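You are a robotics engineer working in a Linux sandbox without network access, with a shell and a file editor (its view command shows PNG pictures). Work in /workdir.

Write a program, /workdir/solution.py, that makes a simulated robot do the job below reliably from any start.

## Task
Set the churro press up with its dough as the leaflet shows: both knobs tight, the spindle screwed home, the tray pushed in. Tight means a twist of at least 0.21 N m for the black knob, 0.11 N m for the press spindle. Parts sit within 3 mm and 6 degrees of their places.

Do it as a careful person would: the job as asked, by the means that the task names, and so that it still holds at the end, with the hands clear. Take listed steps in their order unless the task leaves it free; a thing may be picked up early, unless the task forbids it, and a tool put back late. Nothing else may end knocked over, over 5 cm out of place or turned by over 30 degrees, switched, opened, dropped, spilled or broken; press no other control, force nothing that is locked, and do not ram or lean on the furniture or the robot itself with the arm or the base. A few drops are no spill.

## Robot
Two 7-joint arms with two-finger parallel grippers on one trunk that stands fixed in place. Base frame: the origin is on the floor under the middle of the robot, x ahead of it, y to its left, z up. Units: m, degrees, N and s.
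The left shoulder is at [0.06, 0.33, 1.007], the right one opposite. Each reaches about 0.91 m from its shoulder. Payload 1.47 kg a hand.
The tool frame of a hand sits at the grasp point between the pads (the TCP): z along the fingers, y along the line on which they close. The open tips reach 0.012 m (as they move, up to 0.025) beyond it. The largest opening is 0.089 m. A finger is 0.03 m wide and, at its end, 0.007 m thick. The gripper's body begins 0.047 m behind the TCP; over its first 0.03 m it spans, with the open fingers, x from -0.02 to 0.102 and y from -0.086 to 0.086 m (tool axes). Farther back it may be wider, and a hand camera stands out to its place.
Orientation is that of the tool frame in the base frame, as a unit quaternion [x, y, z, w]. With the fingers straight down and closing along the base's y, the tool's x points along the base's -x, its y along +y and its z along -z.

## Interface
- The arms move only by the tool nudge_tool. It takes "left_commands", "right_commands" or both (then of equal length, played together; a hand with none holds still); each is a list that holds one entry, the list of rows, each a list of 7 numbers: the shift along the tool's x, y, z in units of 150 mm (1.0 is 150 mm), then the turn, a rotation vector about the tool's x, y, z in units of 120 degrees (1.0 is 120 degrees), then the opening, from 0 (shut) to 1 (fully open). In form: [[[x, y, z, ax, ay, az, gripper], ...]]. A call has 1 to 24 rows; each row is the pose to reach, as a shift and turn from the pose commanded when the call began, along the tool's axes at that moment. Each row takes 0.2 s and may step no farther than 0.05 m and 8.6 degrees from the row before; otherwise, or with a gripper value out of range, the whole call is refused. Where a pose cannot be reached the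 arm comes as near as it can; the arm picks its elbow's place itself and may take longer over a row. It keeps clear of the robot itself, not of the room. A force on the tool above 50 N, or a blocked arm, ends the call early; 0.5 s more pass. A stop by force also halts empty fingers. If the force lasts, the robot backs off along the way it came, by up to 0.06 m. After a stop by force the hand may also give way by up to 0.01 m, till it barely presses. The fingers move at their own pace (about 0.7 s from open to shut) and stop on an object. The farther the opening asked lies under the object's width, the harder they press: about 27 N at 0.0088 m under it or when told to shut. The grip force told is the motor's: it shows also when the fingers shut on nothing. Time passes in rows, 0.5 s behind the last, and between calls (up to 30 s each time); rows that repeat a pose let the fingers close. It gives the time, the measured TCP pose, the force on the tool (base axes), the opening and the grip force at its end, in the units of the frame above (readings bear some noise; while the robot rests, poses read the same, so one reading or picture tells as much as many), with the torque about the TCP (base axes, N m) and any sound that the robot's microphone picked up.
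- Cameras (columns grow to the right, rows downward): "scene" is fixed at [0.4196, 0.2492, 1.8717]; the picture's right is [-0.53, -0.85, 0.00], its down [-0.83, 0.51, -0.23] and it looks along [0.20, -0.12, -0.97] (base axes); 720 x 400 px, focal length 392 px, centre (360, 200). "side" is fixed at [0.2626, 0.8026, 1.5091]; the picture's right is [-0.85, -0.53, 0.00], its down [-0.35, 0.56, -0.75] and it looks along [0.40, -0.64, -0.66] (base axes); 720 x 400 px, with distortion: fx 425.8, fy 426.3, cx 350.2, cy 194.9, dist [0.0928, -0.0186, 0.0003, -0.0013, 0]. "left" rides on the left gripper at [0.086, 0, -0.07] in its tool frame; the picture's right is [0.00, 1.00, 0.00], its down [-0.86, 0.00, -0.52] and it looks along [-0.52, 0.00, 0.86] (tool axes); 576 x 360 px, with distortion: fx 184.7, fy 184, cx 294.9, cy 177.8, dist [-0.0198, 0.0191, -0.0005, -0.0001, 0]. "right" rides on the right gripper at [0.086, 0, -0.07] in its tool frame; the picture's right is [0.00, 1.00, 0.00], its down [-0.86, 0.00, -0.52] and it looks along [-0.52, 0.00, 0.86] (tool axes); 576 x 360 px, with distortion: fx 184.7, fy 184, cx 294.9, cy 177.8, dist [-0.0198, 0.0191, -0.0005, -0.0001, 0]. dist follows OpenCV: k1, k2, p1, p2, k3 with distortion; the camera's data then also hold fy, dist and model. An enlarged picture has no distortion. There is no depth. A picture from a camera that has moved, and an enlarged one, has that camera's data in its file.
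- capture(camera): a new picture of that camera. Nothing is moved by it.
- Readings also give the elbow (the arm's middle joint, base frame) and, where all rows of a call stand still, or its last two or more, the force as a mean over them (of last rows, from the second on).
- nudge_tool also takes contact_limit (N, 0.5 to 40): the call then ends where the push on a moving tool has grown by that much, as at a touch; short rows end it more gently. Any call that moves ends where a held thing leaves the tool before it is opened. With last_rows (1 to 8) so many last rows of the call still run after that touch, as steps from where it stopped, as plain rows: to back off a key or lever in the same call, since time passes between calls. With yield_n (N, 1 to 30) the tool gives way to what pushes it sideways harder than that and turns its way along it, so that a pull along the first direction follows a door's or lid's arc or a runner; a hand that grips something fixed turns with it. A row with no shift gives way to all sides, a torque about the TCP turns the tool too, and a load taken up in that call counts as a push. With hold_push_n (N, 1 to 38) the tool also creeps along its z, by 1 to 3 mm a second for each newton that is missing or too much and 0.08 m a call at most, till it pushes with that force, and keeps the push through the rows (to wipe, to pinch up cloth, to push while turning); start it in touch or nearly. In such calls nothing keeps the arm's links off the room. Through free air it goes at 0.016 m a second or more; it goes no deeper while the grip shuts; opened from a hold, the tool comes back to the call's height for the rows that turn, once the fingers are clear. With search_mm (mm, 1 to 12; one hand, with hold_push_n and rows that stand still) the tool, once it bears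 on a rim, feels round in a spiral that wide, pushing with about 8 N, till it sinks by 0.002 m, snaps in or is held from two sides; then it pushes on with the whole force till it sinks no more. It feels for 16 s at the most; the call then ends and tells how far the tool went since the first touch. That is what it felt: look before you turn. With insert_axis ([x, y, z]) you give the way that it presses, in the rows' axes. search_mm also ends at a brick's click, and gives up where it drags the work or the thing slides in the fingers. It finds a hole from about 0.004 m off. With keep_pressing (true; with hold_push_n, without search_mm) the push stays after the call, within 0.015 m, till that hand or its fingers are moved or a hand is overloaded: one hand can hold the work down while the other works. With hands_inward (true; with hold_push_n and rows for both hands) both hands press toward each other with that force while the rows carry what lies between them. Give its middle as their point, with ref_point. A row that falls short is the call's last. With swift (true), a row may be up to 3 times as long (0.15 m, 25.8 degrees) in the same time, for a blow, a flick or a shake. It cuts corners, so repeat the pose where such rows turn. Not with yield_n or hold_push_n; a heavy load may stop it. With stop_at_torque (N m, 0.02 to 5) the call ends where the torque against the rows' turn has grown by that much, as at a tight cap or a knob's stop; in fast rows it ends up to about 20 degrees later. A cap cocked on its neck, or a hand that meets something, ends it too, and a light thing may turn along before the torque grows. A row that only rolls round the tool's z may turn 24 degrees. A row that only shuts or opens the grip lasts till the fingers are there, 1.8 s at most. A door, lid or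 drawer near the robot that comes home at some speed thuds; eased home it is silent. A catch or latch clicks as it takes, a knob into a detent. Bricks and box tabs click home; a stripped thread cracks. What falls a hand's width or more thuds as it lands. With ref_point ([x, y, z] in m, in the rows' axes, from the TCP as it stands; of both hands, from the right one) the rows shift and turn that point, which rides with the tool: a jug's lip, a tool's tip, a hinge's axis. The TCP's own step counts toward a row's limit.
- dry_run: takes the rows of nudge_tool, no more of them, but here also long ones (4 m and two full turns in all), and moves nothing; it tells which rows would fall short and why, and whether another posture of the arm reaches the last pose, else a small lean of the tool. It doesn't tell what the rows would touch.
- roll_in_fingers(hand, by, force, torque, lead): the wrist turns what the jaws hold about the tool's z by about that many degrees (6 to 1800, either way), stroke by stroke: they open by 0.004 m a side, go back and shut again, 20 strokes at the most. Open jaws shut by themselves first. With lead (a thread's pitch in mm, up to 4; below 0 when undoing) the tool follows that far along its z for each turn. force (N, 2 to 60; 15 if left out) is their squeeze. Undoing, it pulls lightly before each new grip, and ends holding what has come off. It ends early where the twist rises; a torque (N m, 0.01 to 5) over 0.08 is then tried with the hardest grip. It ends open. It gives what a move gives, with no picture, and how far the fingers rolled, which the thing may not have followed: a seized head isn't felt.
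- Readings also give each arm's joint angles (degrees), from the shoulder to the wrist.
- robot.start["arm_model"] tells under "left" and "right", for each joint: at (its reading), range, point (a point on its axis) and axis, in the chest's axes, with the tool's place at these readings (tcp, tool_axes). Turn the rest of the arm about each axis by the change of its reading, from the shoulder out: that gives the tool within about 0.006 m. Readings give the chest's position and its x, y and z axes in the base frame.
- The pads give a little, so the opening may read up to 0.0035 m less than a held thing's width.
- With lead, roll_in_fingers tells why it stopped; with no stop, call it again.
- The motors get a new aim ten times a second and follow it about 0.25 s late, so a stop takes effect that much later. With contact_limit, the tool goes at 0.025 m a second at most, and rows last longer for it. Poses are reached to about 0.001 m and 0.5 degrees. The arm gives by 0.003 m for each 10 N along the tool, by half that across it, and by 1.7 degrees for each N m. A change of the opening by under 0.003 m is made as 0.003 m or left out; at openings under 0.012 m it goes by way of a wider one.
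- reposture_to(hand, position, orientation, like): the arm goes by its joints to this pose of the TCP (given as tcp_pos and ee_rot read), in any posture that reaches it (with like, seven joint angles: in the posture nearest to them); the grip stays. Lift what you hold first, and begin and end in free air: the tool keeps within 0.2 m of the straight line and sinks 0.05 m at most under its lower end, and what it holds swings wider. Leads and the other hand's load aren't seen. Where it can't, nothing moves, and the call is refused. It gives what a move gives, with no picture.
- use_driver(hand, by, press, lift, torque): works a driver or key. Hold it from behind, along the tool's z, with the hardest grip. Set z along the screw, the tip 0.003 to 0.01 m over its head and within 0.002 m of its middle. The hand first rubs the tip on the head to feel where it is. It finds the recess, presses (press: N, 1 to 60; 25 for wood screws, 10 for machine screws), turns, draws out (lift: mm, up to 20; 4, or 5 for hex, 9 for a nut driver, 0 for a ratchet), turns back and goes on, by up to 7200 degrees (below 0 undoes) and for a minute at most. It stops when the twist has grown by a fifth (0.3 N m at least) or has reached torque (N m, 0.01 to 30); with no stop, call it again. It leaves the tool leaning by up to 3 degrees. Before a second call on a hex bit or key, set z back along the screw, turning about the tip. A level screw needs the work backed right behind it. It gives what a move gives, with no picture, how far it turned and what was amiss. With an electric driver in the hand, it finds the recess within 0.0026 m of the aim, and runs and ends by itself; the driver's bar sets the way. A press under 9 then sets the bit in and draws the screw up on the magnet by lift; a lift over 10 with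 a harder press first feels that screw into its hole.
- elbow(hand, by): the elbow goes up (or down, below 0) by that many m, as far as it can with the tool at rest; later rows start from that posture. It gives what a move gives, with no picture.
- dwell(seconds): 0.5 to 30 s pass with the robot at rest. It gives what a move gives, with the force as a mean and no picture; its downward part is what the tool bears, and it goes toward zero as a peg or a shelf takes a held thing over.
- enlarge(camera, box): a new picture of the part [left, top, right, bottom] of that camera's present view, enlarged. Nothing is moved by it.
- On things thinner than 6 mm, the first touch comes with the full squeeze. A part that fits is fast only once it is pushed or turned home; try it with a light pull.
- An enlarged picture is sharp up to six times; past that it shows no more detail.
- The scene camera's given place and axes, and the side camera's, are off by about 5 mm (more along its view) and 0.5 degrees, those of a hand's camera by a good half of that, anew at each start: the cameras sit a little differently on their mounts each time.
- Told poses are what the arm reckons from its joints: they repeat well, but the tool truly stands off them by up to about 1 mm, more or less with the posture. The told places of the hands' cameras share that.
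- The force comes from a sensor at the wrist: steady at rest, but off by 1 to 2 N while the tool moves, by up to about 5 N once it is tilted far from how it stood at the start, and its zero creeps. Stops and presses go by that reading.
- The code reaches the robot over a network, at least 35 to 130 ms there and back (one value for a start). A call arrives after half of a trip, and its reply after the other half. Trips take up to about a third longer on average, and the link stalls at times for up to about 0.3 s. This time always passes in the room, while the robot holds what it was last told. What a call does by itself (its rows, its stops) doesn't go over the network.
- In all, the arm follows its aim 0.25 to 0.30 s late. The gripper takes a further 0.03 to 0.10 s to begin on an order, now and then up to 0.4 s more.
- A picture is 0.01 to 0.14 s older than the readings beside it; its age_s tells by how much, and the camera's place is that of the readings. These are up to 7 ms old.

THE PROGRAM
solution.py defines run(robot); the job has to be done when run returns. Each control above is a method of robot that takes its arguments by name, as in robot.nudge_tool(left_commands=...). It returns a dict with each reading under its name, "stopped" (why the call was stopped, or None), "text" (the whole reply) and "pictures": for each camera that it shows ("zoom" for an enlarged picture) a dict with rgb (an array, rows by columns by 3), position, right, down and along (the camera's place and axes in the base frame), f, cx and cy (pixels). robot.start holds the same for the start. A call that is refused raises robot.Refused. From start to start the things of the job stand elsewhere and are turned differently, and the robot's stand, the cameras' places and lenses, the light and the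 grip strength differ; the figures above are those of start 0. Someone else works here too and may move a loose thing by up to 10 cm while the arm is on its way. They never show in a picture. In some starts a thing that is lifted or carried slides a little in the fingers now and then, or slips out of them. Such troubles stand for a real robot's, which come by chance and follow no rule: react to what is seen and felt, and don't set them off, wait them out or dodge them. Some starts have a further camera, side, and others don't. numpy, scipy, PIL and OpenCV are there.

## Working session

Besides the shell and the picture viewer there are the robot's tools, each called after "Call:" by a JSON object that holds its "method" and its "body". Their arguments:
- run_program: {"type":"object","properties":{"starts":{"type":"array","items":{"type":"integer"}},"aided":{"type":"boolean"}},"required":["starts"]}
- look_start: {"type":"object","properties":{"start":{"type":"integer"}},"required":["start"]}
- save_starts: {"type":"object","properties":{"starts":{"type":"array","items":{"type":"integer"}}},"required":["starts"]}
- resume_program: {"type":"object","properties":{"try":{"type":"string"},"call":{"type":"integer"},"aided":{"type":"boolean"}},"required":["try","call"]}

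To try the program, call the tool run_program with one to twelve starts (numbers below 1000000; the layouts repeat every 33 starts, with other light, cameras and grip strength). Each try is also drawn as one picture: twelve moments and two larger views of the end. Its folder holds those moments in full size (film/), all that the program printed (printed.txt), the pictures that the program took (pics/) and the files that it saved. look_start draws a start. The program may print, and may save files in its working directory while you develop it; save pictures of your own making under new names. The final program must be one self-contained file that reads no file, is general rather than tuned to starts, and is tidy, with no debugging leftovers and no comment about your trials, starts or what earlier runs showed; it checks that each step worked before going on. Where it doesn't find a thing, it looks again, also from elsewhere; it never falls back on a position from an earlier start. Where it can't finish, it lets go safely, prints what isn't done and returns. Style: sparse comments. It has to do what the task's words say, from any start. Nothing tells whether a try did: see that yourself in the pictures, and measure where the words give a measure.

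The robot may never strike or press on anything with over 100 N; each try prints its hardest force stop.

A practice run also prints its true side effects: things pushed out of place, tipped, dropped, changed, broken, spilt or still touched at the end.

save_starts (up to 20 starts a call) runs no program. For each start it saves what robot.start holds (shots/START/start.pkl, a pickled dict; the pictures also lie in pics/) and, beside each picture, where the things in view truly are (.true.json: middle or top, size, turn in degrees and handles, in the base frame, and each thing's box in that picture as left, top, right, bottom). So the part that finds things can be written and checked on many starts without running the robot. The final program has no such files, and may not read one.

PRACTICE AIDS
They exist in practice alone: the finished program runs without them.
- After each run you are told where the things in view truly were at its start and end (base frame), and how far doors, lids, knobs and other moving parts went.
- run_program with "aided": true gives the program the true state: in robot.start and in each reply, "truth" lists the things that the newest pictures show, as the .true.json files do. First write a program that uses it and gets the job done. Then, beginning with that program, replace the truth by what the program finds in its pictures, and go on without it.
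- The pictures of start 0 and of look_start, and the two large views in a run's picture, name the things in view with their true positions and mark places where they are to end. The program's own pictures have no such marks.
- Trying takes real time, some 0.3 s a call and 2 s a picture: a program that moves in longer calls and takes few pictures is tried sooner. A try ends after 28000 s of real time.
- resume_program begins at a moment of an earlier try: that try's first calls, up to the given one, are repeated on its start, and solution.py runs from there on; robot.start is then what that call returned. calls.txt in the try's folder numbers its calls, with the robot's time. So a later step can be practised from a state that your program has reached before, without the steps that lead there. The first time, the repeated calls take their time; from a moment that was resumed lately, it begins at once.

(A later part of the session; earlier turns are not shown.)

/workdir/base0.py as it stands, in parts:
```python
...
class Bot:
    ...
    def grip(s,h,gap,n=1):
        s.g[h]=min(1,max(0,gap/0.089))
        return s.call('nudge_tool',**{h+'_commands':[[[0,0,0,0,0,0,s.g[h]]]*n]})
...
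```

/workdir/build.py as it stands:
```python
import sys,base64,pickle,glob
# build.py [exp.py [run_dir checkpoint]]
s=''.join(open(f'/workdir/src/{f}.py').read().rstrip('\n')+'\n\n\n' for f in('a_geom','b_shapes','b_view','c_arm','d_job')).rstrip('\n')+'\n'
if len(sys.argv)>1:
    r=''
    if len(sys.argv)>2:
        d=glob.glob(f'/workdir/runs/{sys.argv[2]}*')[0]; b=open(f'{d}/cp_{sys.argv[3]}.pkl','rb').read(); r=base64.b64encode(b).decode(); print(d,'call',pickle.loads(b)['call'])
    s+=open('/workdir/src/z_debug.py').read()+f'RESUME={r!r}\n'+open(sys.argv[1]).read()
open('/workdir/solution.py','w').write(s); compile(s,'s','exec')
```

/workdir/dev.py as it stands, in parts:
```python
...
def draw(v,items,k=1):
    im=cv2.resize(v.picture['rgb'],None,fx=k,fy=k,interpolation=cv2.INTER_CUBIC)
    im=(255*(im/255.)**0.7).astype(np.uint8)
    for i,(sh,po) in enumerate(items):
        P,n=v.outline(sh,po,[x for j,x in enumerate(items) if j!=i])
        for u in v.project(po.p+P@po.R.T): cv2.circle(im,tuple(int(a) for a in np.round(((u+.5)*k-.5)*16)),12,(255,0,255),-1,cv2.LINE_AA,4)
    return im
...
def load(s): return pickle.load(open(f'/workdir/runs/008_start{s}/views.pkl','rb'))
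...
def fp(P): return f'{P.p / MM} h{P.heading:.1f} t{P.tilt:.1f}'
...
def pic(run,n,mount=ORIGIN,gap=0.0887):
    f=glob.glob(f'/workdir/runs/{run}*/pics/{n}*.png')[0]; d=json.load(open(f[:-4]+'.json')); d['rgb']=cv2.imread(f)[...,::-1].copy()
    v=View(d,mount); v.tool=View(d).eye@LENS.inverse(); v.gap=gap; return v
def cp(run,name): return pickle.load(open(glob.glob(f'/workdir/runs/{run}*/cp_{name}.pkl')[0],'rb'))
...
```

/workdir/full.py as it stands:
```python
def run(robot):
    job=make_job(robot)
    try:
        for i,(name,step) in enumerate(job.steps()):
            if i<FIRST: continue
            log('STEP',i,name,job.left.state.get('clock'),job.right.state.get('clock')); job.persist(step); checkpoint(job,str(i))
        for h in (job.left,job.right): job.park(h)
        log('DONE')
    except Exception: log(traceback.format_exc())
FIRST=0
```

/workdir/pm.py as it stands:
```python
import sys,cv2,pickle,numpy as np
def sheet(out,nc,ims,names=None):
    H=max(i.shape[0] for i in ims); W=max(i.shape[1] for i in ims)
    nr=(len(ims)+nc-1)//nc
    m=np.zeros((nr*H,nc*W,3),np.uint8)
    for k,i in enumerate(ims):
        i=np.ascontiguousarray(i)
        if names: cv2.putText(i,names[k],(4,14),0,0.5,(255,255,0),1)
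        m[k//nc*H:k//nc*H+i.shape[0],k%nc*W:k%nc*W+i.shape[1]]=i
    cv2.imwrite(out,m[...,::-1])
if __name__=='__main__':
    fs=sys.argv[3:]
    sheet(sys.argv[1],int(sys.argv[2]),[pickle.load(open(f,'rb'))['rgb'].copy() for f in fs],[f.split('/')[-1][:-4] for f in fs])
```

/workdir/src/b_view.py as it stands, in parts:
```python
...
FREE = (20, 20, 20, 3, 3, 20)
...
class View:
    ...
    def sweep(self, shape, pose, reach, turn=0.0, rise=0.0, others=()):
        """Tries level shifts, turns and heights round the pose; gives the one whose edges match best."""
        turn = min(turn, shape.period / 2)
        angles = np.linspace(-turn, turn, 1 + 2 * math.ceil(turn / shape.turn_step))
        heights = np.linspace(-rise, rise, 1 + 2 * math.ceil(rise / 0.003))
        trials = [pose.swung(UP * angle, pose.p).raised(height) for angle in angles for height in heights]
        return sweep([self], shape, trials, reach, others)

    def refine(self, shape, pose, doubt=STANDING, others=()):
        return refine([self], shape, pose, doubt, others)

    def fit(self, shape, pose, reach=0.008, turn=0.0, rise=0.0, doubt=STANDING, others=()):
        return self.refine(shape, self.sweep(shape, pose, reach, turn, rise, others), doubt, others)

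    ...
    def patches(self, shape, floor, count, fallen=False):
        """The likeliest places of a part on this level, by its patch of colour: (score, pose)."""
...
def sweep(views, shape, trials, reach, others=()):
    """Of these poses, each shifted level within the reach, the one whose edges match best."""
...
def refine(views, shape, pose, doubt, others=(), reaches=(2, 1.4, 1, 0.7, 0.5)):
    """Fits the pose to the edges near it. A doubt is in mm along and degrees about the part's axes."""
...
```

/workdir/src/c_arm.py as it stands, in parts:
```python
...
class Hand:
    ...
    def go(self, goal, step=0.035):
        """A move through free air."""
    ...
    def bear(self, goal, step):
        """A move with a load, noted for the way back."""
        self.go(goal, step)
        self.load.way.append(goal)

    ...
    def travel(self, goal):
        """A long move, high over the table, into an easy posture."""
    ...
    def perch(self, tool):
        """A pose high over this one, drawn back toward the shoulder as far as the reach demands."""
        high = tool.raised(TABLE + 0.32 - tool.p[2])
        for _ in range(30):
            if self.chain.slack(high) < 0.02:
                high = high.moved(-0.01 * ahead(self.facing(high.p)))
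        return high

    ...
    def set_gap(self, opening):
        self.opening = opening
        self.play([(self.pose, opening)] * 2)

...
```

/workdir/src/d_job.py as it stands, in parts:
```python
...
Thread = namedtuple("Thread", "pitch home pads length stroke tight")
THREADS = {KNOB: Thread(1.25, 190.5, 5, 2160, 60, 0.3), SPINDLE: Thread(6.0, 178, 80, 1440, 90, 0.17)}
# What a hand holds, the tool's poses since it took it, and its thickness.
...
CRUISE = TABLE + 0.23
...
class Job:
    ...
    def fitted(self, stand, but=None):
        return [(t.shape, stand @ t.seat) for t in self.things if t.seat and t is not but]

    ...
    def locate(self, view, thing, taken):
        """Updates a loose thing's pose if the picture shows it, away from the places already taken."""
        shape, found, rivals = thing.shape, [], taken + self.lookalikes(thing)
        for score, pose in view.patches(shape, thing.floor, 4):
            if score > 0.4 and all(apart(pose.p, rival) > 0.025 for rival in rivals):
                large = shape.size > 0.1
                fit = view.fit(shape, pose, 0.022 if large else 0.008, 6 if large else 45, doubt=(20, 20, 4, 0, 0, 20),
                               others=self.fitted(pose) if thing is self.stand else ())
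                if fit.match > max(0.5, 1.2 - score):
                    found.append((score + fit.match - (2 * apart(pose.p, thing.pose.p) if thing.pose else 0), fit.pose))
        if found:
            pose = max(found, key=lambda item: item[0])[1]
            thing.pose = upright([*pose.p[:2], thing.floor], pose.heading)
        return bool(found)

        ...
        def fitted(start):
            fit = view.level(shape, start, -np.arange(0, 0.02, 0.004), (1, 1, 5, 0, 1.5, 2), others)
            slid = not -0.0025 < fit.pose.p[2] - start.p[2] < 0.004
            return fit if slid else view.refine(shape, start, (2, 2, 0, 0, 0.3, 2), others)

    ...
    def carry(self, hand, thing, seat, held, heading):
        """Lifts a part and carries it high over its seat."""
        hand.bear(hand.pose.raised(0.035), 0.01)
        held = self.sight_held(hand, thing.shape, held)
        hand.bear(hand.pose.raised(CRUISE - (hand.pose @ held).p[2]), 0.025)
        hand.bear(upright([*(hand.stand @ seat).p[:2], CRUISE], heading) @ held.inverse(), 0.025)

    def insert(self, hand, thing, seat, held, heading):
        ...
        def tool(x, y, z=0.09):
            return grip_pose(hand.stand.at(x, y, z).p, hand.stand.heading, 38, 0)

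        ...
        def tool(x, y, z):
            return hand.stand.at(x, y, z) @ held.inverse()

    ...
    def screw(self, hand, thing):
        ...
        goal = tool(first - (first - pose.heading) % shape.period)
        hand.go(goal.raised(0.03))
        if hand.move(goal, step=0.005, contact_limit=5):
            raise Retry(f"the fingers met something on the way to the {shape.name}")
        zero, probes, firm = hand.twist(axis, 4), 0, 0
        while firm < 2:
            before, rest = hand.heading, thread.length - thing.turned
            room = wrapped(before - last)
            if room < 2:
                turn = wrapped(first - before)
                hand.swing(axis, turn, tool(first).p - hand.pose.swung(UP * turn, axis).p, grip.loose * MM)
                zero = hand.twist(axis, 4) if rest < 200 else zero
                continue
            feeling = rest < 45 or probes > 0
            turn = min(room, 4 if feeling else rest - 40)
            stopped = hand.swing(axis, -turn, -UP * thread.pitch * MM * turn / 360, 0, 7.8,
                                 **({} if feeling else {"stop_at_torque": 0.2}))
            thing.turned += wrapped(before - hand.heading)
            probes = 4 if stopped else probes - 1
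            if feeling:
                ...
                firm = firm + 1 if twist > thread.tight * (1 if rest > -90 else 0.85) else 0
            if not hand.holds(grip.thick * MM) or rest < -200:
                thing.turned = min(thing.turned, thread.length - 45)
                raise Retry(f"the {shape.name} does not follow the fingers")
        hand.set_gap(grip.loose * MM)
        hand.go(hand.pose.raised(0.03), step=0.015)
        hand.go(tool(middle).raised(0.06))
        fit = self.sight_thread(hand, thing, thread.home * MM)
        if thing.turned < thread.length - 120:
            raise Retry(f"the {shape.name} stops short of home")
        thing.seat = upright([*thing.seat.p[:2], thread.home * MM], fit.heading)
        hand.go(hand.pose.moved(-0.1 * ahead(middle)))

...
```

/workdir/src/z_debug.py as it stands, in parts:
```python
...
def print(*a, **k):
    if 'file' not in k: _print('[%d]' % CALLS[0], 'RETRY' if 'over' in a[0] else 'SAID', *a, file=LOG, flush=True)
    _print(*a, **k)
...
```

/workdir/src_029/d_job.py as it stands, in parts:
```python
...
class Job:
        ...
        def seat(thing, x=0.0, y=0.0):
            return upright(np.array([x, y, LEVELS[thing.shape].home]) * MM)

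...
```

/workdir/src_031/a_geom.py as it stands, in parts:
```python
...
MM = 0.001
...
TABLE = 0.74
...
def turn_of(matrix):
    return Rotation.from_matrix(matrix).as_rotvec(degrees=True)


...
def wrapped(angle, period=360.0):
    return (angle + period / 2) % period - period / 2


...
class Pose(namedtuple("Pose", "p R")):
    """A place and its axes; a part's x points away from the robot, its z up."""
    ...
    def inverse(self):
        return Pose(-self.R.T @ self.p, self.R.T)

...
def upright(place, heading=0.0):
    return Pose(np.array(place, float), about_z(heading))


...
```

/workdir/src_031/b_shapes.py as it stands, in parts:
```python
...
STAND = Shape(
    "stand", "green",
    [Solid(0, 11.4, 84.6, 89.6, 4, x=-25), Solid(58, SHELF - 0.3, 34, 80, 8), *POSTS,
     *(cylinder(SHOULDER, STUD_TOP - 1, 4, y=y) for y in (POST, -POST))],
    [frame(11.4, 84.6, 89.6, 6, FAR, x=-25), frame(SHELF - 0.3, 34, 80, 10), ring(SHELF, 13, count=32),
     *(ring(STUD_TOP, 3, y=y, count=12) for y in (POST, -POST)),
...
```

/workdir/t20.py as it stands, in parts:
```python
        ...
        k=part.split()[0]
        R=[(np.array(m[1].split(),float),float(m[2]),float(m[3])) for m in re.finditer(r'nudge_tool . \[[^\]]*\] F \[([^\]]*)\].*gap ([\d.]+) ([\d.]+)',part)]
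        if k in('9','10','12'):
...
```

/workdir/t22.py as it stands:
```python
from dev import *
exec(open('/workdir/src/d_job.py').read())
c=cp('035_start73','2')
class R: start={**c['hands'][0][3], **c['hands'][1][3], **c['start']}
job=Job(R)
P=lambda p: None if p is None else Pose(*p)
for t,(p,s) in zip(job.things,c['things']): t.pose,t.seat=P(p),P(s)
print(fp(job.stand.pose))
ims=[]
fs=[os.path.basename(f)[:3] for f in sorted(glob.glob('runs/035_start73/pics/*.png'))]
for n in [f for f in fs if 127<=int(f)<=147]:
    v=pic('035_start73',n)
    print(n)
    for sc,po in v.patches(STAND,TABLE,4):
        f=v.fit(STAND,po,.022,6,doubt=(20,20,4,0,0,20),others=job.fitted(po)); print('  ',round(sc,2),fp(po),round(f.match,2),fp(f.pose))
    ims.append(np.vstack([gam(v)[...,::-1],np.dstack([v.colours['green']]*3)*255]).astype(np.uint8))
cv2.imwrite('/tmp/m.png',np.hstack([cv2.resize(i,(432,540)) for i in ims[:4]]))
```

```bash
cd /workdir; awk '{n=substr($1,2)+0} n>=245 && n<=328' runs/035_start75/log.txt | sed -e 's/ F \[[^]]*\] M \[[^]]*\]//' -e 's/nudge_tool //' -e 's/  */ /g' | cut -c1-130
```

```text
[245] FIT f112_knob <genexpr> level match 1.00 [717.28 185.16 940.59] h22.2 t0.0 d [-0.18 0.14 2.93]
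[245] FIT f113_knob <genexpr> level match 1.00 [717.26 185.13 940.68] h22.6 t0.0 d [ 0.05 -0.13 3.02]
[245] SEATED knob [ -0.13 62.19 200.93] h4.5 t0.0 [-0.13 0.19 2.93] 1.0 30
[245] CHECKPOINT 7
[245] STEP 8 put the right knob on 240.1 315.6
[246] reposture_to r [ 602. -229.6 1009.9] gap 50.2 0.2 q [ 4 -6 6 131 2 20 -1] 
[248] r [ 602.3 -229.2 1009.3] gap 44.1 0.0 q [ 4 -6 6 131 2 20 -1] 
[249] r [ 693.9 -210.2 1000.6] gap 44.1 0.1 q [ 7 11 3 114 -38 16 47] 
[250] r [ 693.8 -210.7 809.9] gap 44.1 0.1 q [ 44 44 -47 106 -82 -16 111] 
[251] FIT f114_knob sight_loose fit match 0.57 [ 699.48 -210.81 739.87] h-4.1 t0.0 d [-0.24 -0.12 0.21]
[252] r [ 694. -210.6 796. ] gap 44.1 0.2 q [ 49 50 -54 107 -72 -22 105] 
[253] r [ 694. -210.2 770.3] gap 44.1 0.1 q [ 51 56 -56 108 -63 -26 102] {'contact_limit': 5} 
[254] FIT f115_knob sight_loose fit match 0.77 [ 700.04 -210.87 739.54] h-3.9 t0.0 d [ 0.56 -0.06 -0.13]
[255] r [ 694.8 -209.9 770.3] gap 30.0 27.9 q [ 51 56 -56 107 -63 -25 102] 
[256] r [ 694.5 -210.5 805.7] gap 30.0 28.3 q [ 47 48 -52 106 -77 -20 108] 
[257] FIT f116_knob fitted level match 0.87 [ 700.21 -211.09 772.86] h-3.9 t0.1 d [ 0.37 -0.19 -2.22]
[257] FIT f117_knob fitted refine match 0.88 [ 700.89 -211.54 775.08] h-4.1 t0.1 d [ 1.05 -0.64 0. ]
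[258] r [ 694. -210.7 999.9] gap 30.0 27.9 q [ 55 51 -79 78 -117 -49 159] 
[259] r [ 725.5 -57. 1002.3] gap 30.0 27.7 q [ 32 64 -68 27 -108 -63 163] 
[260] r [ 725.6 -57. 1001. ] gap 30.0 28.7 q [ 32 65 -68 26 -109 -63 164] 
[261] r [ 725. -55.7 1001.2] gap 30.0 27.7 q [ 33 64 -69 27 -108 -63 163] 
[261] RETRY Starting this step over: the right hand did not get there (None).
[262] r [ 695. -210.8 1000.2] gap 30.0 27.9 q [ 54 52 -81 78 -115 -50 158] 
[263] r [ 695.6 -209.8 805.3] gap 30.0 28.2 q [ 50 52 -57 104 -79 -24 115] 
[264] r [ 695.1 -209.7 770. ] gap 30.0 28.1 q [ 52 59 -59 106 -66 -27 107] {'contact_limit': 3} stopped in row 11 (right hand): th
[265] r [ 695.1 -209.8 770. ] gap 38.0 0.0 q [ 52 59 -58 106 -66 -27 107] 
[266] r [ 695.8 -209.2 810.1] gap 38.0 0.0 q [ 49 49 -54 104 -83 -21 117] 
[267] r [ 695.2 -210.1 890.1] gap 38.0 0.1 q [ 55 51 -68 93 -106 -33 145] 
[268] r [ 694.5 -209.4 1059.8] gap 38.0 0.1 q [ 50 52 -84 65 -117 -60 166] 
[269] reposture_to r [ 601.2 -229.3 1010.2] gap 38.0 0.0 q [ 5 -6 5 131 1 20 -1] 
[271] r [ 601.4 -229.3 1010.1] gap 44.1 0.0 q [ 5 -6 5 131 1 20 -1] 
[272] r [ 695.8 -210. 1000.1] gap 44.1 0.0 q [ 8 12 3 113 -38 17 47] 
[273] r [ 696.4 -209.4 810.1] gap 44.1 0.1 q [ 44 44 -47 106 -80 -16 109] 
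[274] FIT f118_knob sight_loose fit match 0.67 [ 700.54 -211.32 739.9 ] h-4.4 t0.0 d [-0.7 -0.59 0.23]
[275] r [ 695. -211. 795.8] gap 44.1 0.1 q [ 48 50 -53 106 -75 -21 109] 
[276] r [ 695.7 -211. 770.8] gap 44.1 0.2 q [ 51 57 -56 107 -65 -25 104] {'contact_limit': 5} 
[277] FIT f119_knob sight_loose fit match 0.75 [ 701.52 -210.9 739.62] h-4.4 t0.0 d [ 0.98 0.42 -0.11]
[278] r [ 695.6 -211.1 770.7] gap 30.0 27.9 q [ 51 57 -56 107 -65 -25 104] 
[279] r [ 695.1 -211.5 805.2] gap 30.0 27.7 q [ 48 48 -52 106 -79 -19 110] 
[280] FIT f120_knob fitted level match 0.93 [ 700.83 -212.63 774.14] h-4.4 t0.0 d [-0.11 -0.48 -0.09]
[280] FIT f121_knob fitted refine match 0.97 [ 700.87 -212.74 774.23] h-4.5 t0.0 d [-0.08 -0.59 0. ]
[281] r [ 694.4 -212.5 1000.9] gap 30.0 27.2 q [ 55 51 -80 78 -117 -49 160] 
[282] r [ 725.7 -58.4 1000.6] gap 30.0 27.8 q [ 32 65 -70 27 -108 -63 163] 
[283] r [ 725.7 -56.8 1000.7] gap 30.0 28.0 q [ 33 65 -70 27 -107 -63 163] 
[284] r [ 726.1 -56. 1001. ] gap 30.0 27.7 q [ 33 65 -73 28 -104 -63 162] 
[284] RETRY Starting this step over: the right hand did not get there (None).
[285] r [ 693.7 -210.8 1000.4] gap 30.0 28.6 q [ 54 49 -76 78 -122 -47 162] 
[286] r [ 696. -212.5 805.8] gap 30.0 27.6 q [ 36 41 -36 101 -105 -9 128] 
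[287] r [ 696.3 -210.3 770.2] gap 30.0 28.1 q [ 25 42 -20 99 -116 -1 135] {'contact_limit': 3} stopped in row 11 (right hand): the
[288] r [ 696.3 -210.4 770.2] gap 38.0 0.0 q [ 25 42 -20 99 -116 -1 135] 
[289] r [ 695.9 -210.6 810.4] gap 38.0 0.1 q [ 38 42 -39 102 -100 -11 124] 
[290] r [ 695.9 -210.3 890.4] gap 38.0 0.1 q [ 54 51 -68 92 -108 -33 147] 
[291] r [ 695.4 -210.2 1059.3] gap 38.0 0.1 q [ 49 52 -84 64 -118 -60 167] 
[292] reposture_to r [ 602.5 -229. 1009.8] gap 38.0 0.1 q [ 6 -6 5 131 1 20 -1] 
[294] reposture_to r [ 560.1 -105.1 1010.5] gap 38.0 0.0 q [ 8 -6 17 130 -19 23 31] 
[296] reposture_to r [ 446.1 -258.4 1009.8] gap 38.0 0.1 q [ 9 -40 2 159 3 26 -2] 
[298] reposture_to r [ 607.6 -360.9 1010.1] gap 38.0 0.1 q [ 3 -6 -7 130 20 23 -31] 
[299] LEAD 0.71 [ 702.6 -211.35 739.18] h-5.1 t3.3
[300] r [ 607.7 -361. 1010. ] gap 44.1 0.0 q [ 3 -6 -7 130 20 23 -31] 
[301] r [ 695.5 -209.8 1000. ] gap 44.1 0.1 q [ 15 12 -5 113 -35 17 46] 
[302] r [ 697.5 -210.6 809.8] gap 44.1 0.1 q [ 43 42 -43 111 -60 -14 87] 
[303] FIT f122_knob sight_loose fit match 0.61 [ 701.05 -211.8 739.88] h-4.6 t0.0 d [-0.7 -0.75 0.21]
[304] r [ 695.5 -212.6 795.8] gap 44.1 0.1 q [ 44 45 -44 111 -58 -16 87] 
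[305] r [ 695.5 -211. 770.8] gap 44.1 0.1 q [ 47 52 -49 110 -57 -21 92] {'contact_limit': 5} 
[306] FIT f123_knob sight_loose fit match 0.73 [ 701.77 -211.18 739.58] h-4.0 t0.0 d [ 0.72 0.62 -0.15]
[307] r [ 696.1 -212. 770.9] gap 30.0 27.6 q [ 48 52 -50 110 -57 -21 91] 
[308] r [ 695.8 -211. 805.8] gap 30.0 27.6 q [ 43 43 -43 111 -63 -14 90] 
[309] FIT f124_knob fitted level match 0.69 [ 701.74 -211.88 773.38] h-4.3 t0.1 d [ 0.39 -0.39 -1.26]
[309] FIT f125_knob fitted refine match 0.88 [ 701.99 -212.12 774.63] h-4.2 t0.1 d [ 0.63 -0.63 -0. ]
[310] r [ 695.3 -211. 1001.1] gap 30.0 27.7 q [ 13 12 -2 114 -36 17 46] 
[311] r [ 750.8 62.8 1000.8] gap 30.0 27.8 q [ 8 44 30 72 -16 28 -8] 
[312] FIT f126_knob fitted level match 0.95 [755.4 65.76 969.17] h43.2 t0.2 d [ 0.33 -0.8 -0.49]
[312] FIT f127_knob fitted refine match 0.95 [755.51 65.68 969.65] h42.8 t0.2 d [ 0.43 -0.87 -0. ]
[314] r [750. 63.7 984.8] gap 30.0 27.3 q [ 8 45 30 73 -16 26 -9] 
[315] FIT f128_knob fitted level match 0.87 [754.77 66.49 952.66] h43.3 t0.2 d [ 0.3 -0.02 -0.95]
[315] FIT f129_knob fitted refine match 0.95 [754.73 66.63 953.61] h43.0 t0.2 d [ 0.26 0.13 -0. ]
[317] r [750.8 64.2 978.4] gap 30.0 27.6 q [ 8 46 30 73 -16 26 -10] 
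[318] r [750.5 63.3 973.2] gap 30.0 27.9 q [ 8 46 30 74 -16 25 -10] 
[319] r [750.3 63.5 973.2] gap 30.0 27.8 q [ 8 46 30 74 -16 25 -10] 
[319] SETTLE [-0.01 -0.38 -0.14]
[320] r [750.3 64.2 968.4] gap 30.0 27.6 q [ 8 46 30 74 -17 24 -10] {'contact_limit': 5} stopped in row 3 (right hand): the force 
[321] r [749.3 66.7 968.4] gap 30.0 28.2 q [ 32 43 -1 72 -26 27 37] 
[322] r [749.3 66.7 968.4] gap 30.0 28.1 q [ 32 43 -1 72 -26 27 37] {'contact_limit': 4} stopped in row 4 (right hand): the force 
[323] r [749.3 66.7 968.4] gap 30.0 27.7 q [ 32 43 -1 72 -26 27 37] 
[324] r [750. 67.1 968.3] gap 38.0 0.1 q [ 32 43 -1 72 -26 27 37] 
[325] r [ 749.6 66.9 1008.8] gap 38.0 0.1 q [ 32 41 0 69 -24 32 34] 
[326] r [ 749.6 66.9 1008.9] gap 50.2 0.1 q [ 32 41 0 69 -24 32 34] 
[327] FIT f130_stand sight_stand refine match 0.88 [736.12 125.82 739.39] h17.8 t0.0 d [-0.17 -0.12 -0.28]
[328] FIT f131_knob <genexpr> level match 0.96 [755.2 66.88 939.37] h13.5 t0.0 d [0.14 0.1 1.71]
[328] FIT f132_knob <genexpr> level match 0.98 [755.19 66.89 939.41] h13.3 t0.0 d [ 0.13 -0.14 1.75]
[328] SEATED knob [ 0.16 -61.94 199.75] h-4.5 t0.0 [0.16 0.06 1.75] 0.98 30
[328] CHECKPOINT 8
[328] STEP 9 tighten the left knob 240.1 444.5
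```

View /tmp/m.png

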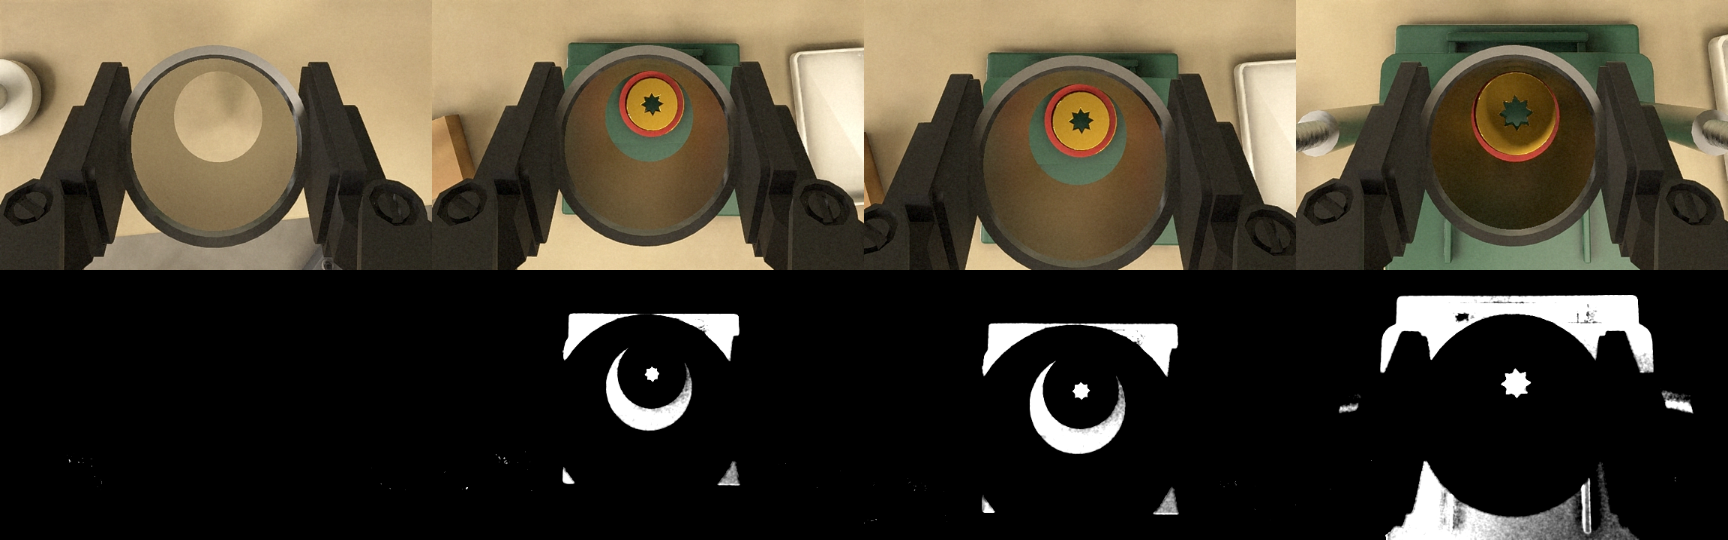

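```bash
cd /workdir; python3 - <<'E'
import re
s=open('t22.py').read()
s=s.replace("[f for f in fs if 127<=int(f)<=147]","[f for f in fs if int(f)>=int(sys.argv[1])][:int(sys.argv[2])]").replace("    print(n)\n","    print(n,v.tool.p/MM)\n").replace("ims[:4]","ims[::3][:4]")
open('t22.py','w').write(s)
E
python3 t22.py 145 14
```

```text
[731.27 127.37 739.91] h-8.2 t0.0
148 [727.63 127.9  959.74]
   0.5 [734. 128. 740.] h-8.0 t0.0 0.38 [732.31 123.23 737.98] h-8.0 t0.0
149 [727.63 127.9  959.74]
   0.4 [740. 130. 740.] h-14.0 t0.0 0.33 [732.   122.78 738.39] h-8.0 t0.0
154 [ 648.65   68.58 1010.32]
   0.66 [730. 130. 740.] h-8.0 t0.0 0.49 [730.08 123.32 735.88] h-8.5 t0.0
157 [ 585.11 -178.14 1009.96]
   0.49 [722.  68. 740.] h-14.0 t0.0 0.55 [725.16  74.1  741.54] h-8.2 t0.0
159 [ 534.6   -53.31 1010.58]
   0.69 [730. 122. 740.] h-8.0 t0.0 0.88 [727.12 119.58 740.25] h-8.3 t0.0
161 [ 645.43   62.43 1009.31]
   0.66 [732. 130. 740.] h-8.0 t0.0 0.47 [730.33 122.52 741.66] h-6.8 t0.0
164 [ 600.65 -307.76 1010.21]
166 [ 645.07   62.65 1010.1 ]
   0.65 [732. 130. 740.] h-8.0 t0.0 0.46 [731.52 122.33 740.97] h-7.4 t0.0
168 [ 584.97 -180.51 1009.52]
   0.49 [722.  68. 740.] h-14.0 t0.0 0.49 [724.68  70.18 740.96] h-8.1 t0.0
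170 [ 534.56  -51.73 1010.52]
   0.69 [730. 122. 740.] h-8.0 t0.0 0.8 [727.41 119.92 740.2 ] h-8.4 t0.0
173 [ 644.49   62.07 1010.8 ]
   0.65 [728. 132. 740.] h-8.0 t0.0 0.55 [730.58 122.4  738.91] h-7.8 t0.0
175 [ 699.25  101.12 1005.01]
   0.64 [730. 126. 740.] h-8.0 t0.0 0.41 [729.8  122.84 738.41] h-8.2 t0.0
177 [ 673.3   127.37 1001.17]
   0.71 [730. 128. 740.] h-8.0 t0.0 0.47 [730.66 124.99 736.55] h-7.5 t0.0
179 [643.03  63.16 979.34]
   0.62 [734. 132. 740.] h-8.0 t0.0 0.54 [728.16 121.25 743.07] h-8.4 t0.0
```

```bash
cd /workdir; cat > t23.py <<'E'
from dev import *
exec(open('/workdir/src/d_job.py').read())
c=cp('035_start73','2')
class R: start={**c['hands'][0][3], **c['hands'][1][3], **c['start']}
job=Job(R)
P=lambda p: None if p is None else Pose(*p)
for t,(p,s) in zip(job.things,c['things']): t.pose,t.seat=P(p),P(s)
ims=[]
for n in ('154','161','166','157','175'):
    v=pic('035_start73',n)
    sc,po=v.patches(STAND,TABLE,4)[0]
    f=v.fit(STAND,po,.022,6,doubt=(20,20,4,0,0,20),others=job.fitted(po))
    g=v.fit(STAND,po,.022,6,doubt=(20,20,4,2,2,20),others=job.fitted(po))
    h=v.fit(STAND,po,.022,6,0.006,doubt=FREE,others=job.fitted(po))
    print(n,round(f.match,2),fp(f.pose),round(g.match,2),fp(g.pose),round(h.match,2),fp(h.pose))
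    ims.append(draw(v,[(STAND,f.pose)],1.5))
cv2.imwrite('/tmp/m.png',np.hstack(ims[:2])[...,::-1])
c=cp('035_start73','3'); m=Pose(*c['hands'][1][0]); print(m.p/MM,turn_of(m.R), fp(Pose(*c['hands'][1][1])))
E
python3 t23.py
```

```text
154 0.49 [730.08 123.32 735.88] h-8.5 t0.0 0.54 [730.49 123.37 736.02] h-8.6 t0.4 0.53 [730.39 123.46 735.69] h-8.5 t0.4
161 0.47 [730.33 122.52 741.66] h-6.8 t0.0 0.49 [730.35 121.37 739.16] h-7.2 t0.5 0.5 [730.28 121.42 738.98] h-7.2 t0.5
166 0.46 [731.52 122.33 740.97] h-7.4 t0.0 0.54 [731.87 121.63 741.97] h-7.8 t0.8 0.52 [731.9  121.58 742.59] h-7.8 t0.9
157 0.55 [725.16  74.1  741.54] h-8.2 t0.0 0.53 [724.94  76.05 738.95] h-8.6 t0.7 0.62 [720.35  66.94 753.68] h-8.4 t0.6
175 0.41 [729.8  122.84 738.41] h-8.2 t0.0 0.57 [728.4  123.19 738.81] h-8.3 t0.6 0.78 [730.14 125.03 730.4 ] h-8.3 t0.1
[ 0.3  -2.31 -8.99] [-0.01  0.1  -0.09] [732.11 125.62 739.49] h-8.2 t0.0
```

View /tmp/m.png

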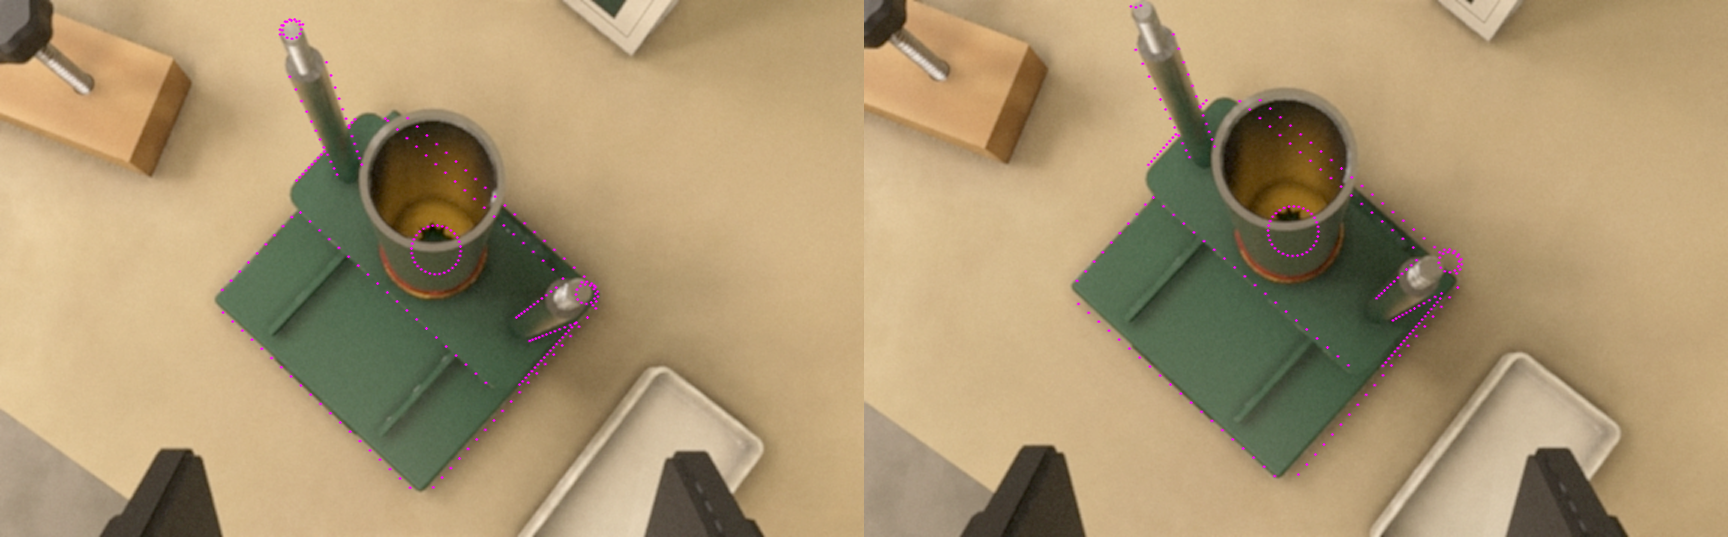

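```bash
cd /workdir; cat t21.py; python3 t21.py 035 9; python3 t21.py 035 10; python3 t21.py 035 12
```

```text
import re,glob,sys,numpy as np
for d in sorted(glob.glob(f'runs/{sys.argv[1]}_start*')):
    T=open(d+'/log.txt').read()
    for part in T.split('] STEP ')[1:]:
        if part.split()[0] in sys.argv[2:]:
            out=[];gap=0
            for l in part.split('\n'):
                if m:=re.search(r'gap ([\d.]+) ([\d.]+)',l): sq=float(m[2])
                if 'torque grew' in l: out.append('!')
                if m:=re.search(r'TWIST (\S+)',l): out.append(('z' if sq<8 else '')+str(round(float(m[1])*100)))
            s=re.findall(r'SEATED.* (\d+)\n',part)
            print(d[9:],s[-1:],' '.join(out[-30:]))
start17 ['2177'] z4 z7 z6 z8 5 6 6 5 7 z5 8 7 8 11 11 17 26 29 37 38
start41 ['1818'] 3 3 8 3 z2 ! 39 49 z5 ! 54 42 z4 ! 47 51 z3 ! 45 43 z1 ! 43 39 z3 ! 49 26 43 33
start66 ['2189'] z1 z-1 z-1 -2 -2 -1 0 1 z-1 -1 -3 -1 5 -2 7 3 19 16 8 23 34 37
start67 ['2180'] z2 z3 z4 z2 8 4 5 4 5 7 5 z3 3 5 3 10 11 17 3 33 41
start68 ['2185'] z0 z0 z1 4 4 4 5 6 z1 1 1 3 4 11 12 24 24 32 30 45 48
start69 ['2185'] z0 z-5 z-5 z-6 -4 -3 -2 0 0 -1 2 z-5 -10 -6 -5 -5 -7 3 16 4 27 32
start70 ['2185'] z-6 z-3 z-2 z-4 -10 -10 -8 -11 -9 z-3 -2 -1 -1 -3 -3 -8 12 18 24 24 30 27
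start71 ['2183'] z-6 z-5 z-4 -5 -6 -4 -4 -6 z-3 -1 -2 -4 -3 1 11 10 17 26 17 29 31
start73 ['2194'] z3 z14 z14 5 6 4 z15 17 15 15 15 14 6 18 14 30 19 22 34 38 45 29 z13 47 45
start75 ['2181'] z2 z0 z1 z0 4 3 4 0 2 z-1 0 0 0 4 5 11 16 15 25 32 42
start76 ['2180'] z-1 z-1 z-2 z-2 1 -1 2 3 1 2 z-2 2 7 0 15 12 17 19 2 37 28
start77 ['2169'] z9 z3 z5 9 9 z3 6 6 7 6 11 4 9 23 23 40 45
start17 ['2186'] z5 z3 z3 z3 1 2 3 1 3 4 -1 1 z3 2 0 6 15 7 10 30 21 40 48
start66 ['2181'] z-3 z-3 z-2 -3 0 -3 1 -3 z-3 -3 -3 -4 -4 4 13 16 20 26 34 39
start67 ['2183'] z4 z5 z5 z3 12 10 9 8 10 8 8 9 z5 10 5 14 18 23 15 34 43 41
start68 ['2238'] 4 4 5 4 z0 3 2 3 3 2 -2 2 2 2 3 3 4 4 5 5 z0 1 2 3 10 10 12 17 34 38
start69 ['2181'] z-1 z-2 z-3 z-3 1 3 2 0 4 2 3 z-5 -3 -2 0 3 0 19 24 28 40
start70 ['2298'] z-2 -3 -1 -2 -3 -2 -3 -4 -5 -5 -6 -8 -11 -12 -9 -12 z-4 -3 -2 -3 1 -10 8 25 17 16 43 16 46 36
start71 ['2176'] z-6 z-4 z-5 -2 -4 -3 -5 z-2 -1 -4 -3 -4 0 5 14 15 25 28 41
start73 ['2184'] z3 z11 z9 z8 4 6 5 5 5 z10 11 12 11 13 11 11 17 37 32 27 51 52
start75 ['2172'] z3 z0 z1 8 5 7 z0 0 0 0 2 2 8 13 16 19 33 42
start76 ['2186'] z2 z-3 z-2 3 2 0 0 4 z-1 -1 -3 -2 1 5 3 9 25 19 25 26 42 41
start77 ['2181'] z5 z5 z3 z5 6 9 8 10 9 10 z3 6 5 7 9 7 6 11 14 38 51
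start17 ['1458'] z3 z4 z4 3 4 3 3 3 3 5 7 9 12 17 18 19 70 74
start66 ['1439'] z-3 z-2 z-3 -2 -1 -2 0 4 7 9 13 15 15
start67 ['1424'] z6 z5 z5 10 13 16 20 23 27
start68 ['1436'] z1 z-1 z-1 2 2 3 6 9 12 13 18 19
start69 ['1420'] z-5 z-7 z-7 -1 4 7 11 15
start70 ['1450'] z-1 z-3 z-4 -5 -5 -5 -5 -6 -2 -2 2 4 7 4 27 60
start71 ['1443'] z-1 z1 z0 -2 -1 3 3 7 8 14 16 16 50 55
start73 ['1442'] z10 z12 z11 5 9 8 9 13 14 13 18 18 65 53
start75 ['1436'] z1 z1 z1 6 1 1 4 6 13 16 18 22
start76 ['1420'] z0 z-5 z-3 10 11 13 16 18
start77 ['1427'] z0 z-4 z-2 1 2 4 8 13 16 18
```

```bash
cd /workdir; cp -r src src_035; python3 - <<'E'
p='src/d_job.py'; s=open(p).read()
def rep(a,b):
    global s
    assert s.count(a)==1,(s.count(a),a); s=s.replace(a,b)
rep("SPINDLE: Thread(6.0, 178, 80, 1440, 90, 0.17)","SPINDLE: Thread(6.0, 178, 80, 1440, 90, 0.3)")
rep("""                large = shape.size > 0.1
                fit = view.fit(shape, pose, 0.022 if large else 0.008, 6 if large else 45, doubt=(20, 20, 4, 0, 0, 20),
                               others=self.fitted(pose) if thing is self.stand else ())
""","""                reach, turn = (0.022, 6) if shape.size > 0.1 else (0.008, 45)
                rise, others = (0.009, self.fitted(pose)) if thing is self.stand else (0, ())
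                fit = view.fit(shape, pose, reach, turn, rise, (20, 20, 4, 0, 0, 20), others)
""")
rep('''        """Lifts a part and carries it high over its seat."""
''','''        """Lifts a part and carries it high over its seat; an arm that has wound itself up is unwound first."""
''')
rep("""        hand.bear(upright([*(hand.stand @ seat).p[:2], CRUISE], heading) @ held.inverse(), 0.025)
""","""        goal = upright([*(hand.stand @ seat).p[:2], CRUISE], heading) @ held.inverse()
        try:
            hand.bear(goal, 0.025)
        except Retry:
            high = hand.perch(hand.load.way[-1])
            hand.go(high, 0.025)
            hand.travel(high)
            hand.bear(goal, 0.025)
""")
rep("""            if room < 2:
                turn = wrapped(first - before)
""","""            if room < 2:
                hand.set_gap(grip.loose * MM)
                turn = wrapped(first - hand.heading)
""")
rep("""        if thing.turned < thread.length - 120:
            raise""","""        if thing.turned < thread.length - 120:
            if fit.p[2] < (thread.home + 3.5) * MM:
                thing.turned = thread.length - 45
            raise""")
open(p,'w').write(s)
E
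sed -i 's/^    f=v.fit(STAND,po,.022,6,doubt=(20,20,4,0,0,20),others=job.fitted(po))$/    import time; t0=time.time(); f=v.fit(STAND,po,.022,6,0.009,doubt=(20,20,4,0,0,20),others=job.fitted(po)); print(round(time.time()-t0,2),end=" ")/' t23.py; python3 t23.py
sed -i 's/^FIRST=.*/FIRST=8/' full.py; python3 build.py full.py 035_start75 7
```

```text
0.43 154 0.53 [729.94 123.33 735.52] h-8.5 t0.0 0.54 [730.49 123.37 736.02] h-8.6 t0.4 0.53 [730.39 123.46 735.69] h-8.5 t0.4
0.39 161 0.47 [730.33 122.52 741.66] h-6.8 t0.0 0.49 [730.35 121.37 739.16] h-7.2 t0.5 0.5 [730.28 121.42 738.98] h-7.2 t0.5
0.4 166 0.46 [731.52 122.33 740.97] h-7.4 t0.0 0.54 [731.87 121.63 741.97] h-7.8 t0.8 0.52 [731.9  121.58 742.59] h-7.8 t0.9
0.28 157 0.51 [724.19  72.3  744.79] h-8.6 t0.0 0.53 [724.94  76.05 738.95] h-8.6 t0.7 0.62 [720.35  66.94 753.68] h-8.4 t0.6
0.42 175 0.77 [730.21 125.05 730.44] h-8.3 t0.0 0.57 [728.4  123.19 738.81] h-8.3 t0.6 0.78 [730.14 125.03 730.4 ] h-8.3 t0.1
[ 0.3  -2.31 -8.99] [-0.01  0.1  -0.09] [732.11 125.62 739.49] h-8.2 t0.0
/workdir/runs/035_start75 call 245
```

```bash
cd /workdir; cat > t24.py <<'E'
from dev import *
exec(open('/workdir/src/d_job.py').read())
c=cp('035_start73','2')
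class R: start={**c['hands'][0][3], **c['hands'][1][3], **c['start']}
job=Job(R)
P=lambda p: None if p is None else Pose(*p)
for t,(p,s) in zip(job.things,c['things']): t.pose,t.seat=P(p),P(s)
c=cp('035_start73','3'); m=Pose(*c['hands'][1][0]); st=Pose(*c['hands'][1][1])
ims=[]
for n in ('154','161','166','173'):
    w=pic('035_start73',n,m); v=pic('035_start73',n)
    f=w.refine(STAND,st,FREE,job.fitted(st)); app=v.eye@w.eye.inverse()@f.pose
    sc,po=v.patches(STAND,TABLE,4)[0]
    print(n,round(f.match,2),fp(f.pose),'apparent',fp(app))
    for reach,turn,rise in((.022,6,.009),(.012,3,.009),(.012,3,.012)):
        s=v.sweep(STAND,po,reach,turn,rise,job.fitted(po)); g=v.refine(STAND,s,(20,20,4,0,0,20),job.fitted(po)); print('    ',fp(s),round(g.match,2),fp(g.pose))
E
python3 t24.py
```

```text
154 0.71 [732.52 125.67 739.83] h-8.2 t0.2 apparent [730.66 125.51 730.73] h-8.3 t0.6
     [730.   122.67 737.  ] h-8.0 t0.0 0.53 [729.94 123.33 735.52] h-8.5 t0.0
     [730. 125. 731.] h-8.0 t0.0 0.78 [730.66 125.03 731.54] h-8.6 t0.0
     [730. 125. 731.] h-8.0 t0.0 0.78 [730.66 125.03 731.54] h-8.6 t0.0
161 0.7 [732.14 125.38 739.34] h-8.2 t0.2 apparent [730.26 125.2  730.19] h-8.2 t0.0
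     [730.17 122.67 740.  ] h-6.5 t0.0 0.47 [730.33 122.52 741.66] h-6.8 t0.0
     [730. 125. 731.] h-8.0 t0.0 0.74 [730.36 124.71 731.2 ] h-8.6 t0.0
     [730. 125. 731.] h-8.0 t0.0 0.74 [730.36 124.71 731.2 ] h-8.6 t0.0
166 0.68 [732.99 125.22 740.24] h-8.3 t0.2 apparent [731.09 125.06 731.07] h-8.4 t0.0
     [732.   122.67 740.  ] h-6.5 t0.0 0.46 [731.52 122.33 740.97] h-7.4 t0.0
     [731. 125. 731.] h-8.0 t0.0 0.7 [730.98 124.64 731.88] h-8.7 t0.0
     [731. 125. 731.] h-8.0 t0.0 0.7 [730.98 124.64 731.88] h-8.7 t0.0
173 0.7 [732.48 125.9  740.03] h-8.2 t0.1 apparent [730.65 125.77 730.91] h-8.3 t0.0
     [731.67 122.83 743.  ] h-6.5 t0.0 0.48 [730.83 122.41 741.98] h-7.2 t0.0
     [730. 125. 734.] h-8.0 t0.0 0.68 [730.62 125.6  731.11] h-8.4 t0.0
     [730. 125. 734.] h-8.0 t0.0 0.68 [730.62 125.6  731.11] h-8.4 t0.0
```

Call:
{"method": "resume_program", "body": {"try": "035_start75", "call": 245}}

```text
start 75: the program ran to its end; ended at 1707 s after 846 calls; force stops 0; side effects: none; picture: runs/036_start75/film.png
truly, at the start (base frame, m): press stand middle [0.712, 0.12, 0.84], turned -72.0 degrees; star die middle [0.734, 0.462, 0.771], turned -99.0 degrees; barrel seal middle [0.618, 0.476, 0.742], turned -105.0 degrees; press barrel middle [0.559, 0.198, 0.79], turned -82.0 degrees; chilled dough middle [0.66, -0.327, 0.773], turned -83.0 degrees; press piston middle [0.563, 0.299, 0.755], turned -75.0 degrees; press yoke middle [0.794, -0.215, 0.753], turned -120.0 degrees; catch tray middle [0.716, -0.068, 0.75], turned -88.0 degrees; black knob middle [0.55, -0.121, 0.751], turned -77.0 degrees; black knob middle [0.699, -0.21, 0.751], turned -94.0 degrees; press spindle middle [0.718, 0.364, 0.796], turned -99.0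 degrees
truly, at the end (base frame, m): press stand middle [0.711, 0.118, 0.84], turned -73.0 degrees; star die middle [0.736, 0.125, 0.811], turned -72.0 degrees; barrel seal middle [0.735, 0.125, 0.817], turned -116.0 degrees; press barrel middle [0.736, 0.125, 0.87], turned -50.0 degrees; chilled dough middle [0.735, 0.127, 0.857], turned -44.0 degrees; press piston middle [0.736, 0.125, 0.901], turned -91.0 degrees; press yoke middle [0.735, 0.126, 0.933], turned -73.0 degrees; catch tray middle [0.707, 0.117, 0.764], turned -73.0 degrees; black knob middle [0.717, 0.185, 0.942], turned -54.0 degrees; black knob middle [0.753, 0.066, 0.942], turned -67.0 degrees; press spindle middle [0.736, 0.126, 0.97], turned -117.0 degrees; dough dish middle [0.66, -0.327, 0.743], turned -83.0 degrees; parts block middle [0.726, 0.413, 0.755], turned -99.0 degrees
Starting this step over: the right hand did not get there (stopped in row 6 (right hand): the arm was blocked; the commanded pose is now the measured one).
Starting this step over: the right hand did not get there (None).
Starting this step over: the knob does not go into its place.
Starting this step over: the knob does not go into its place.
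```

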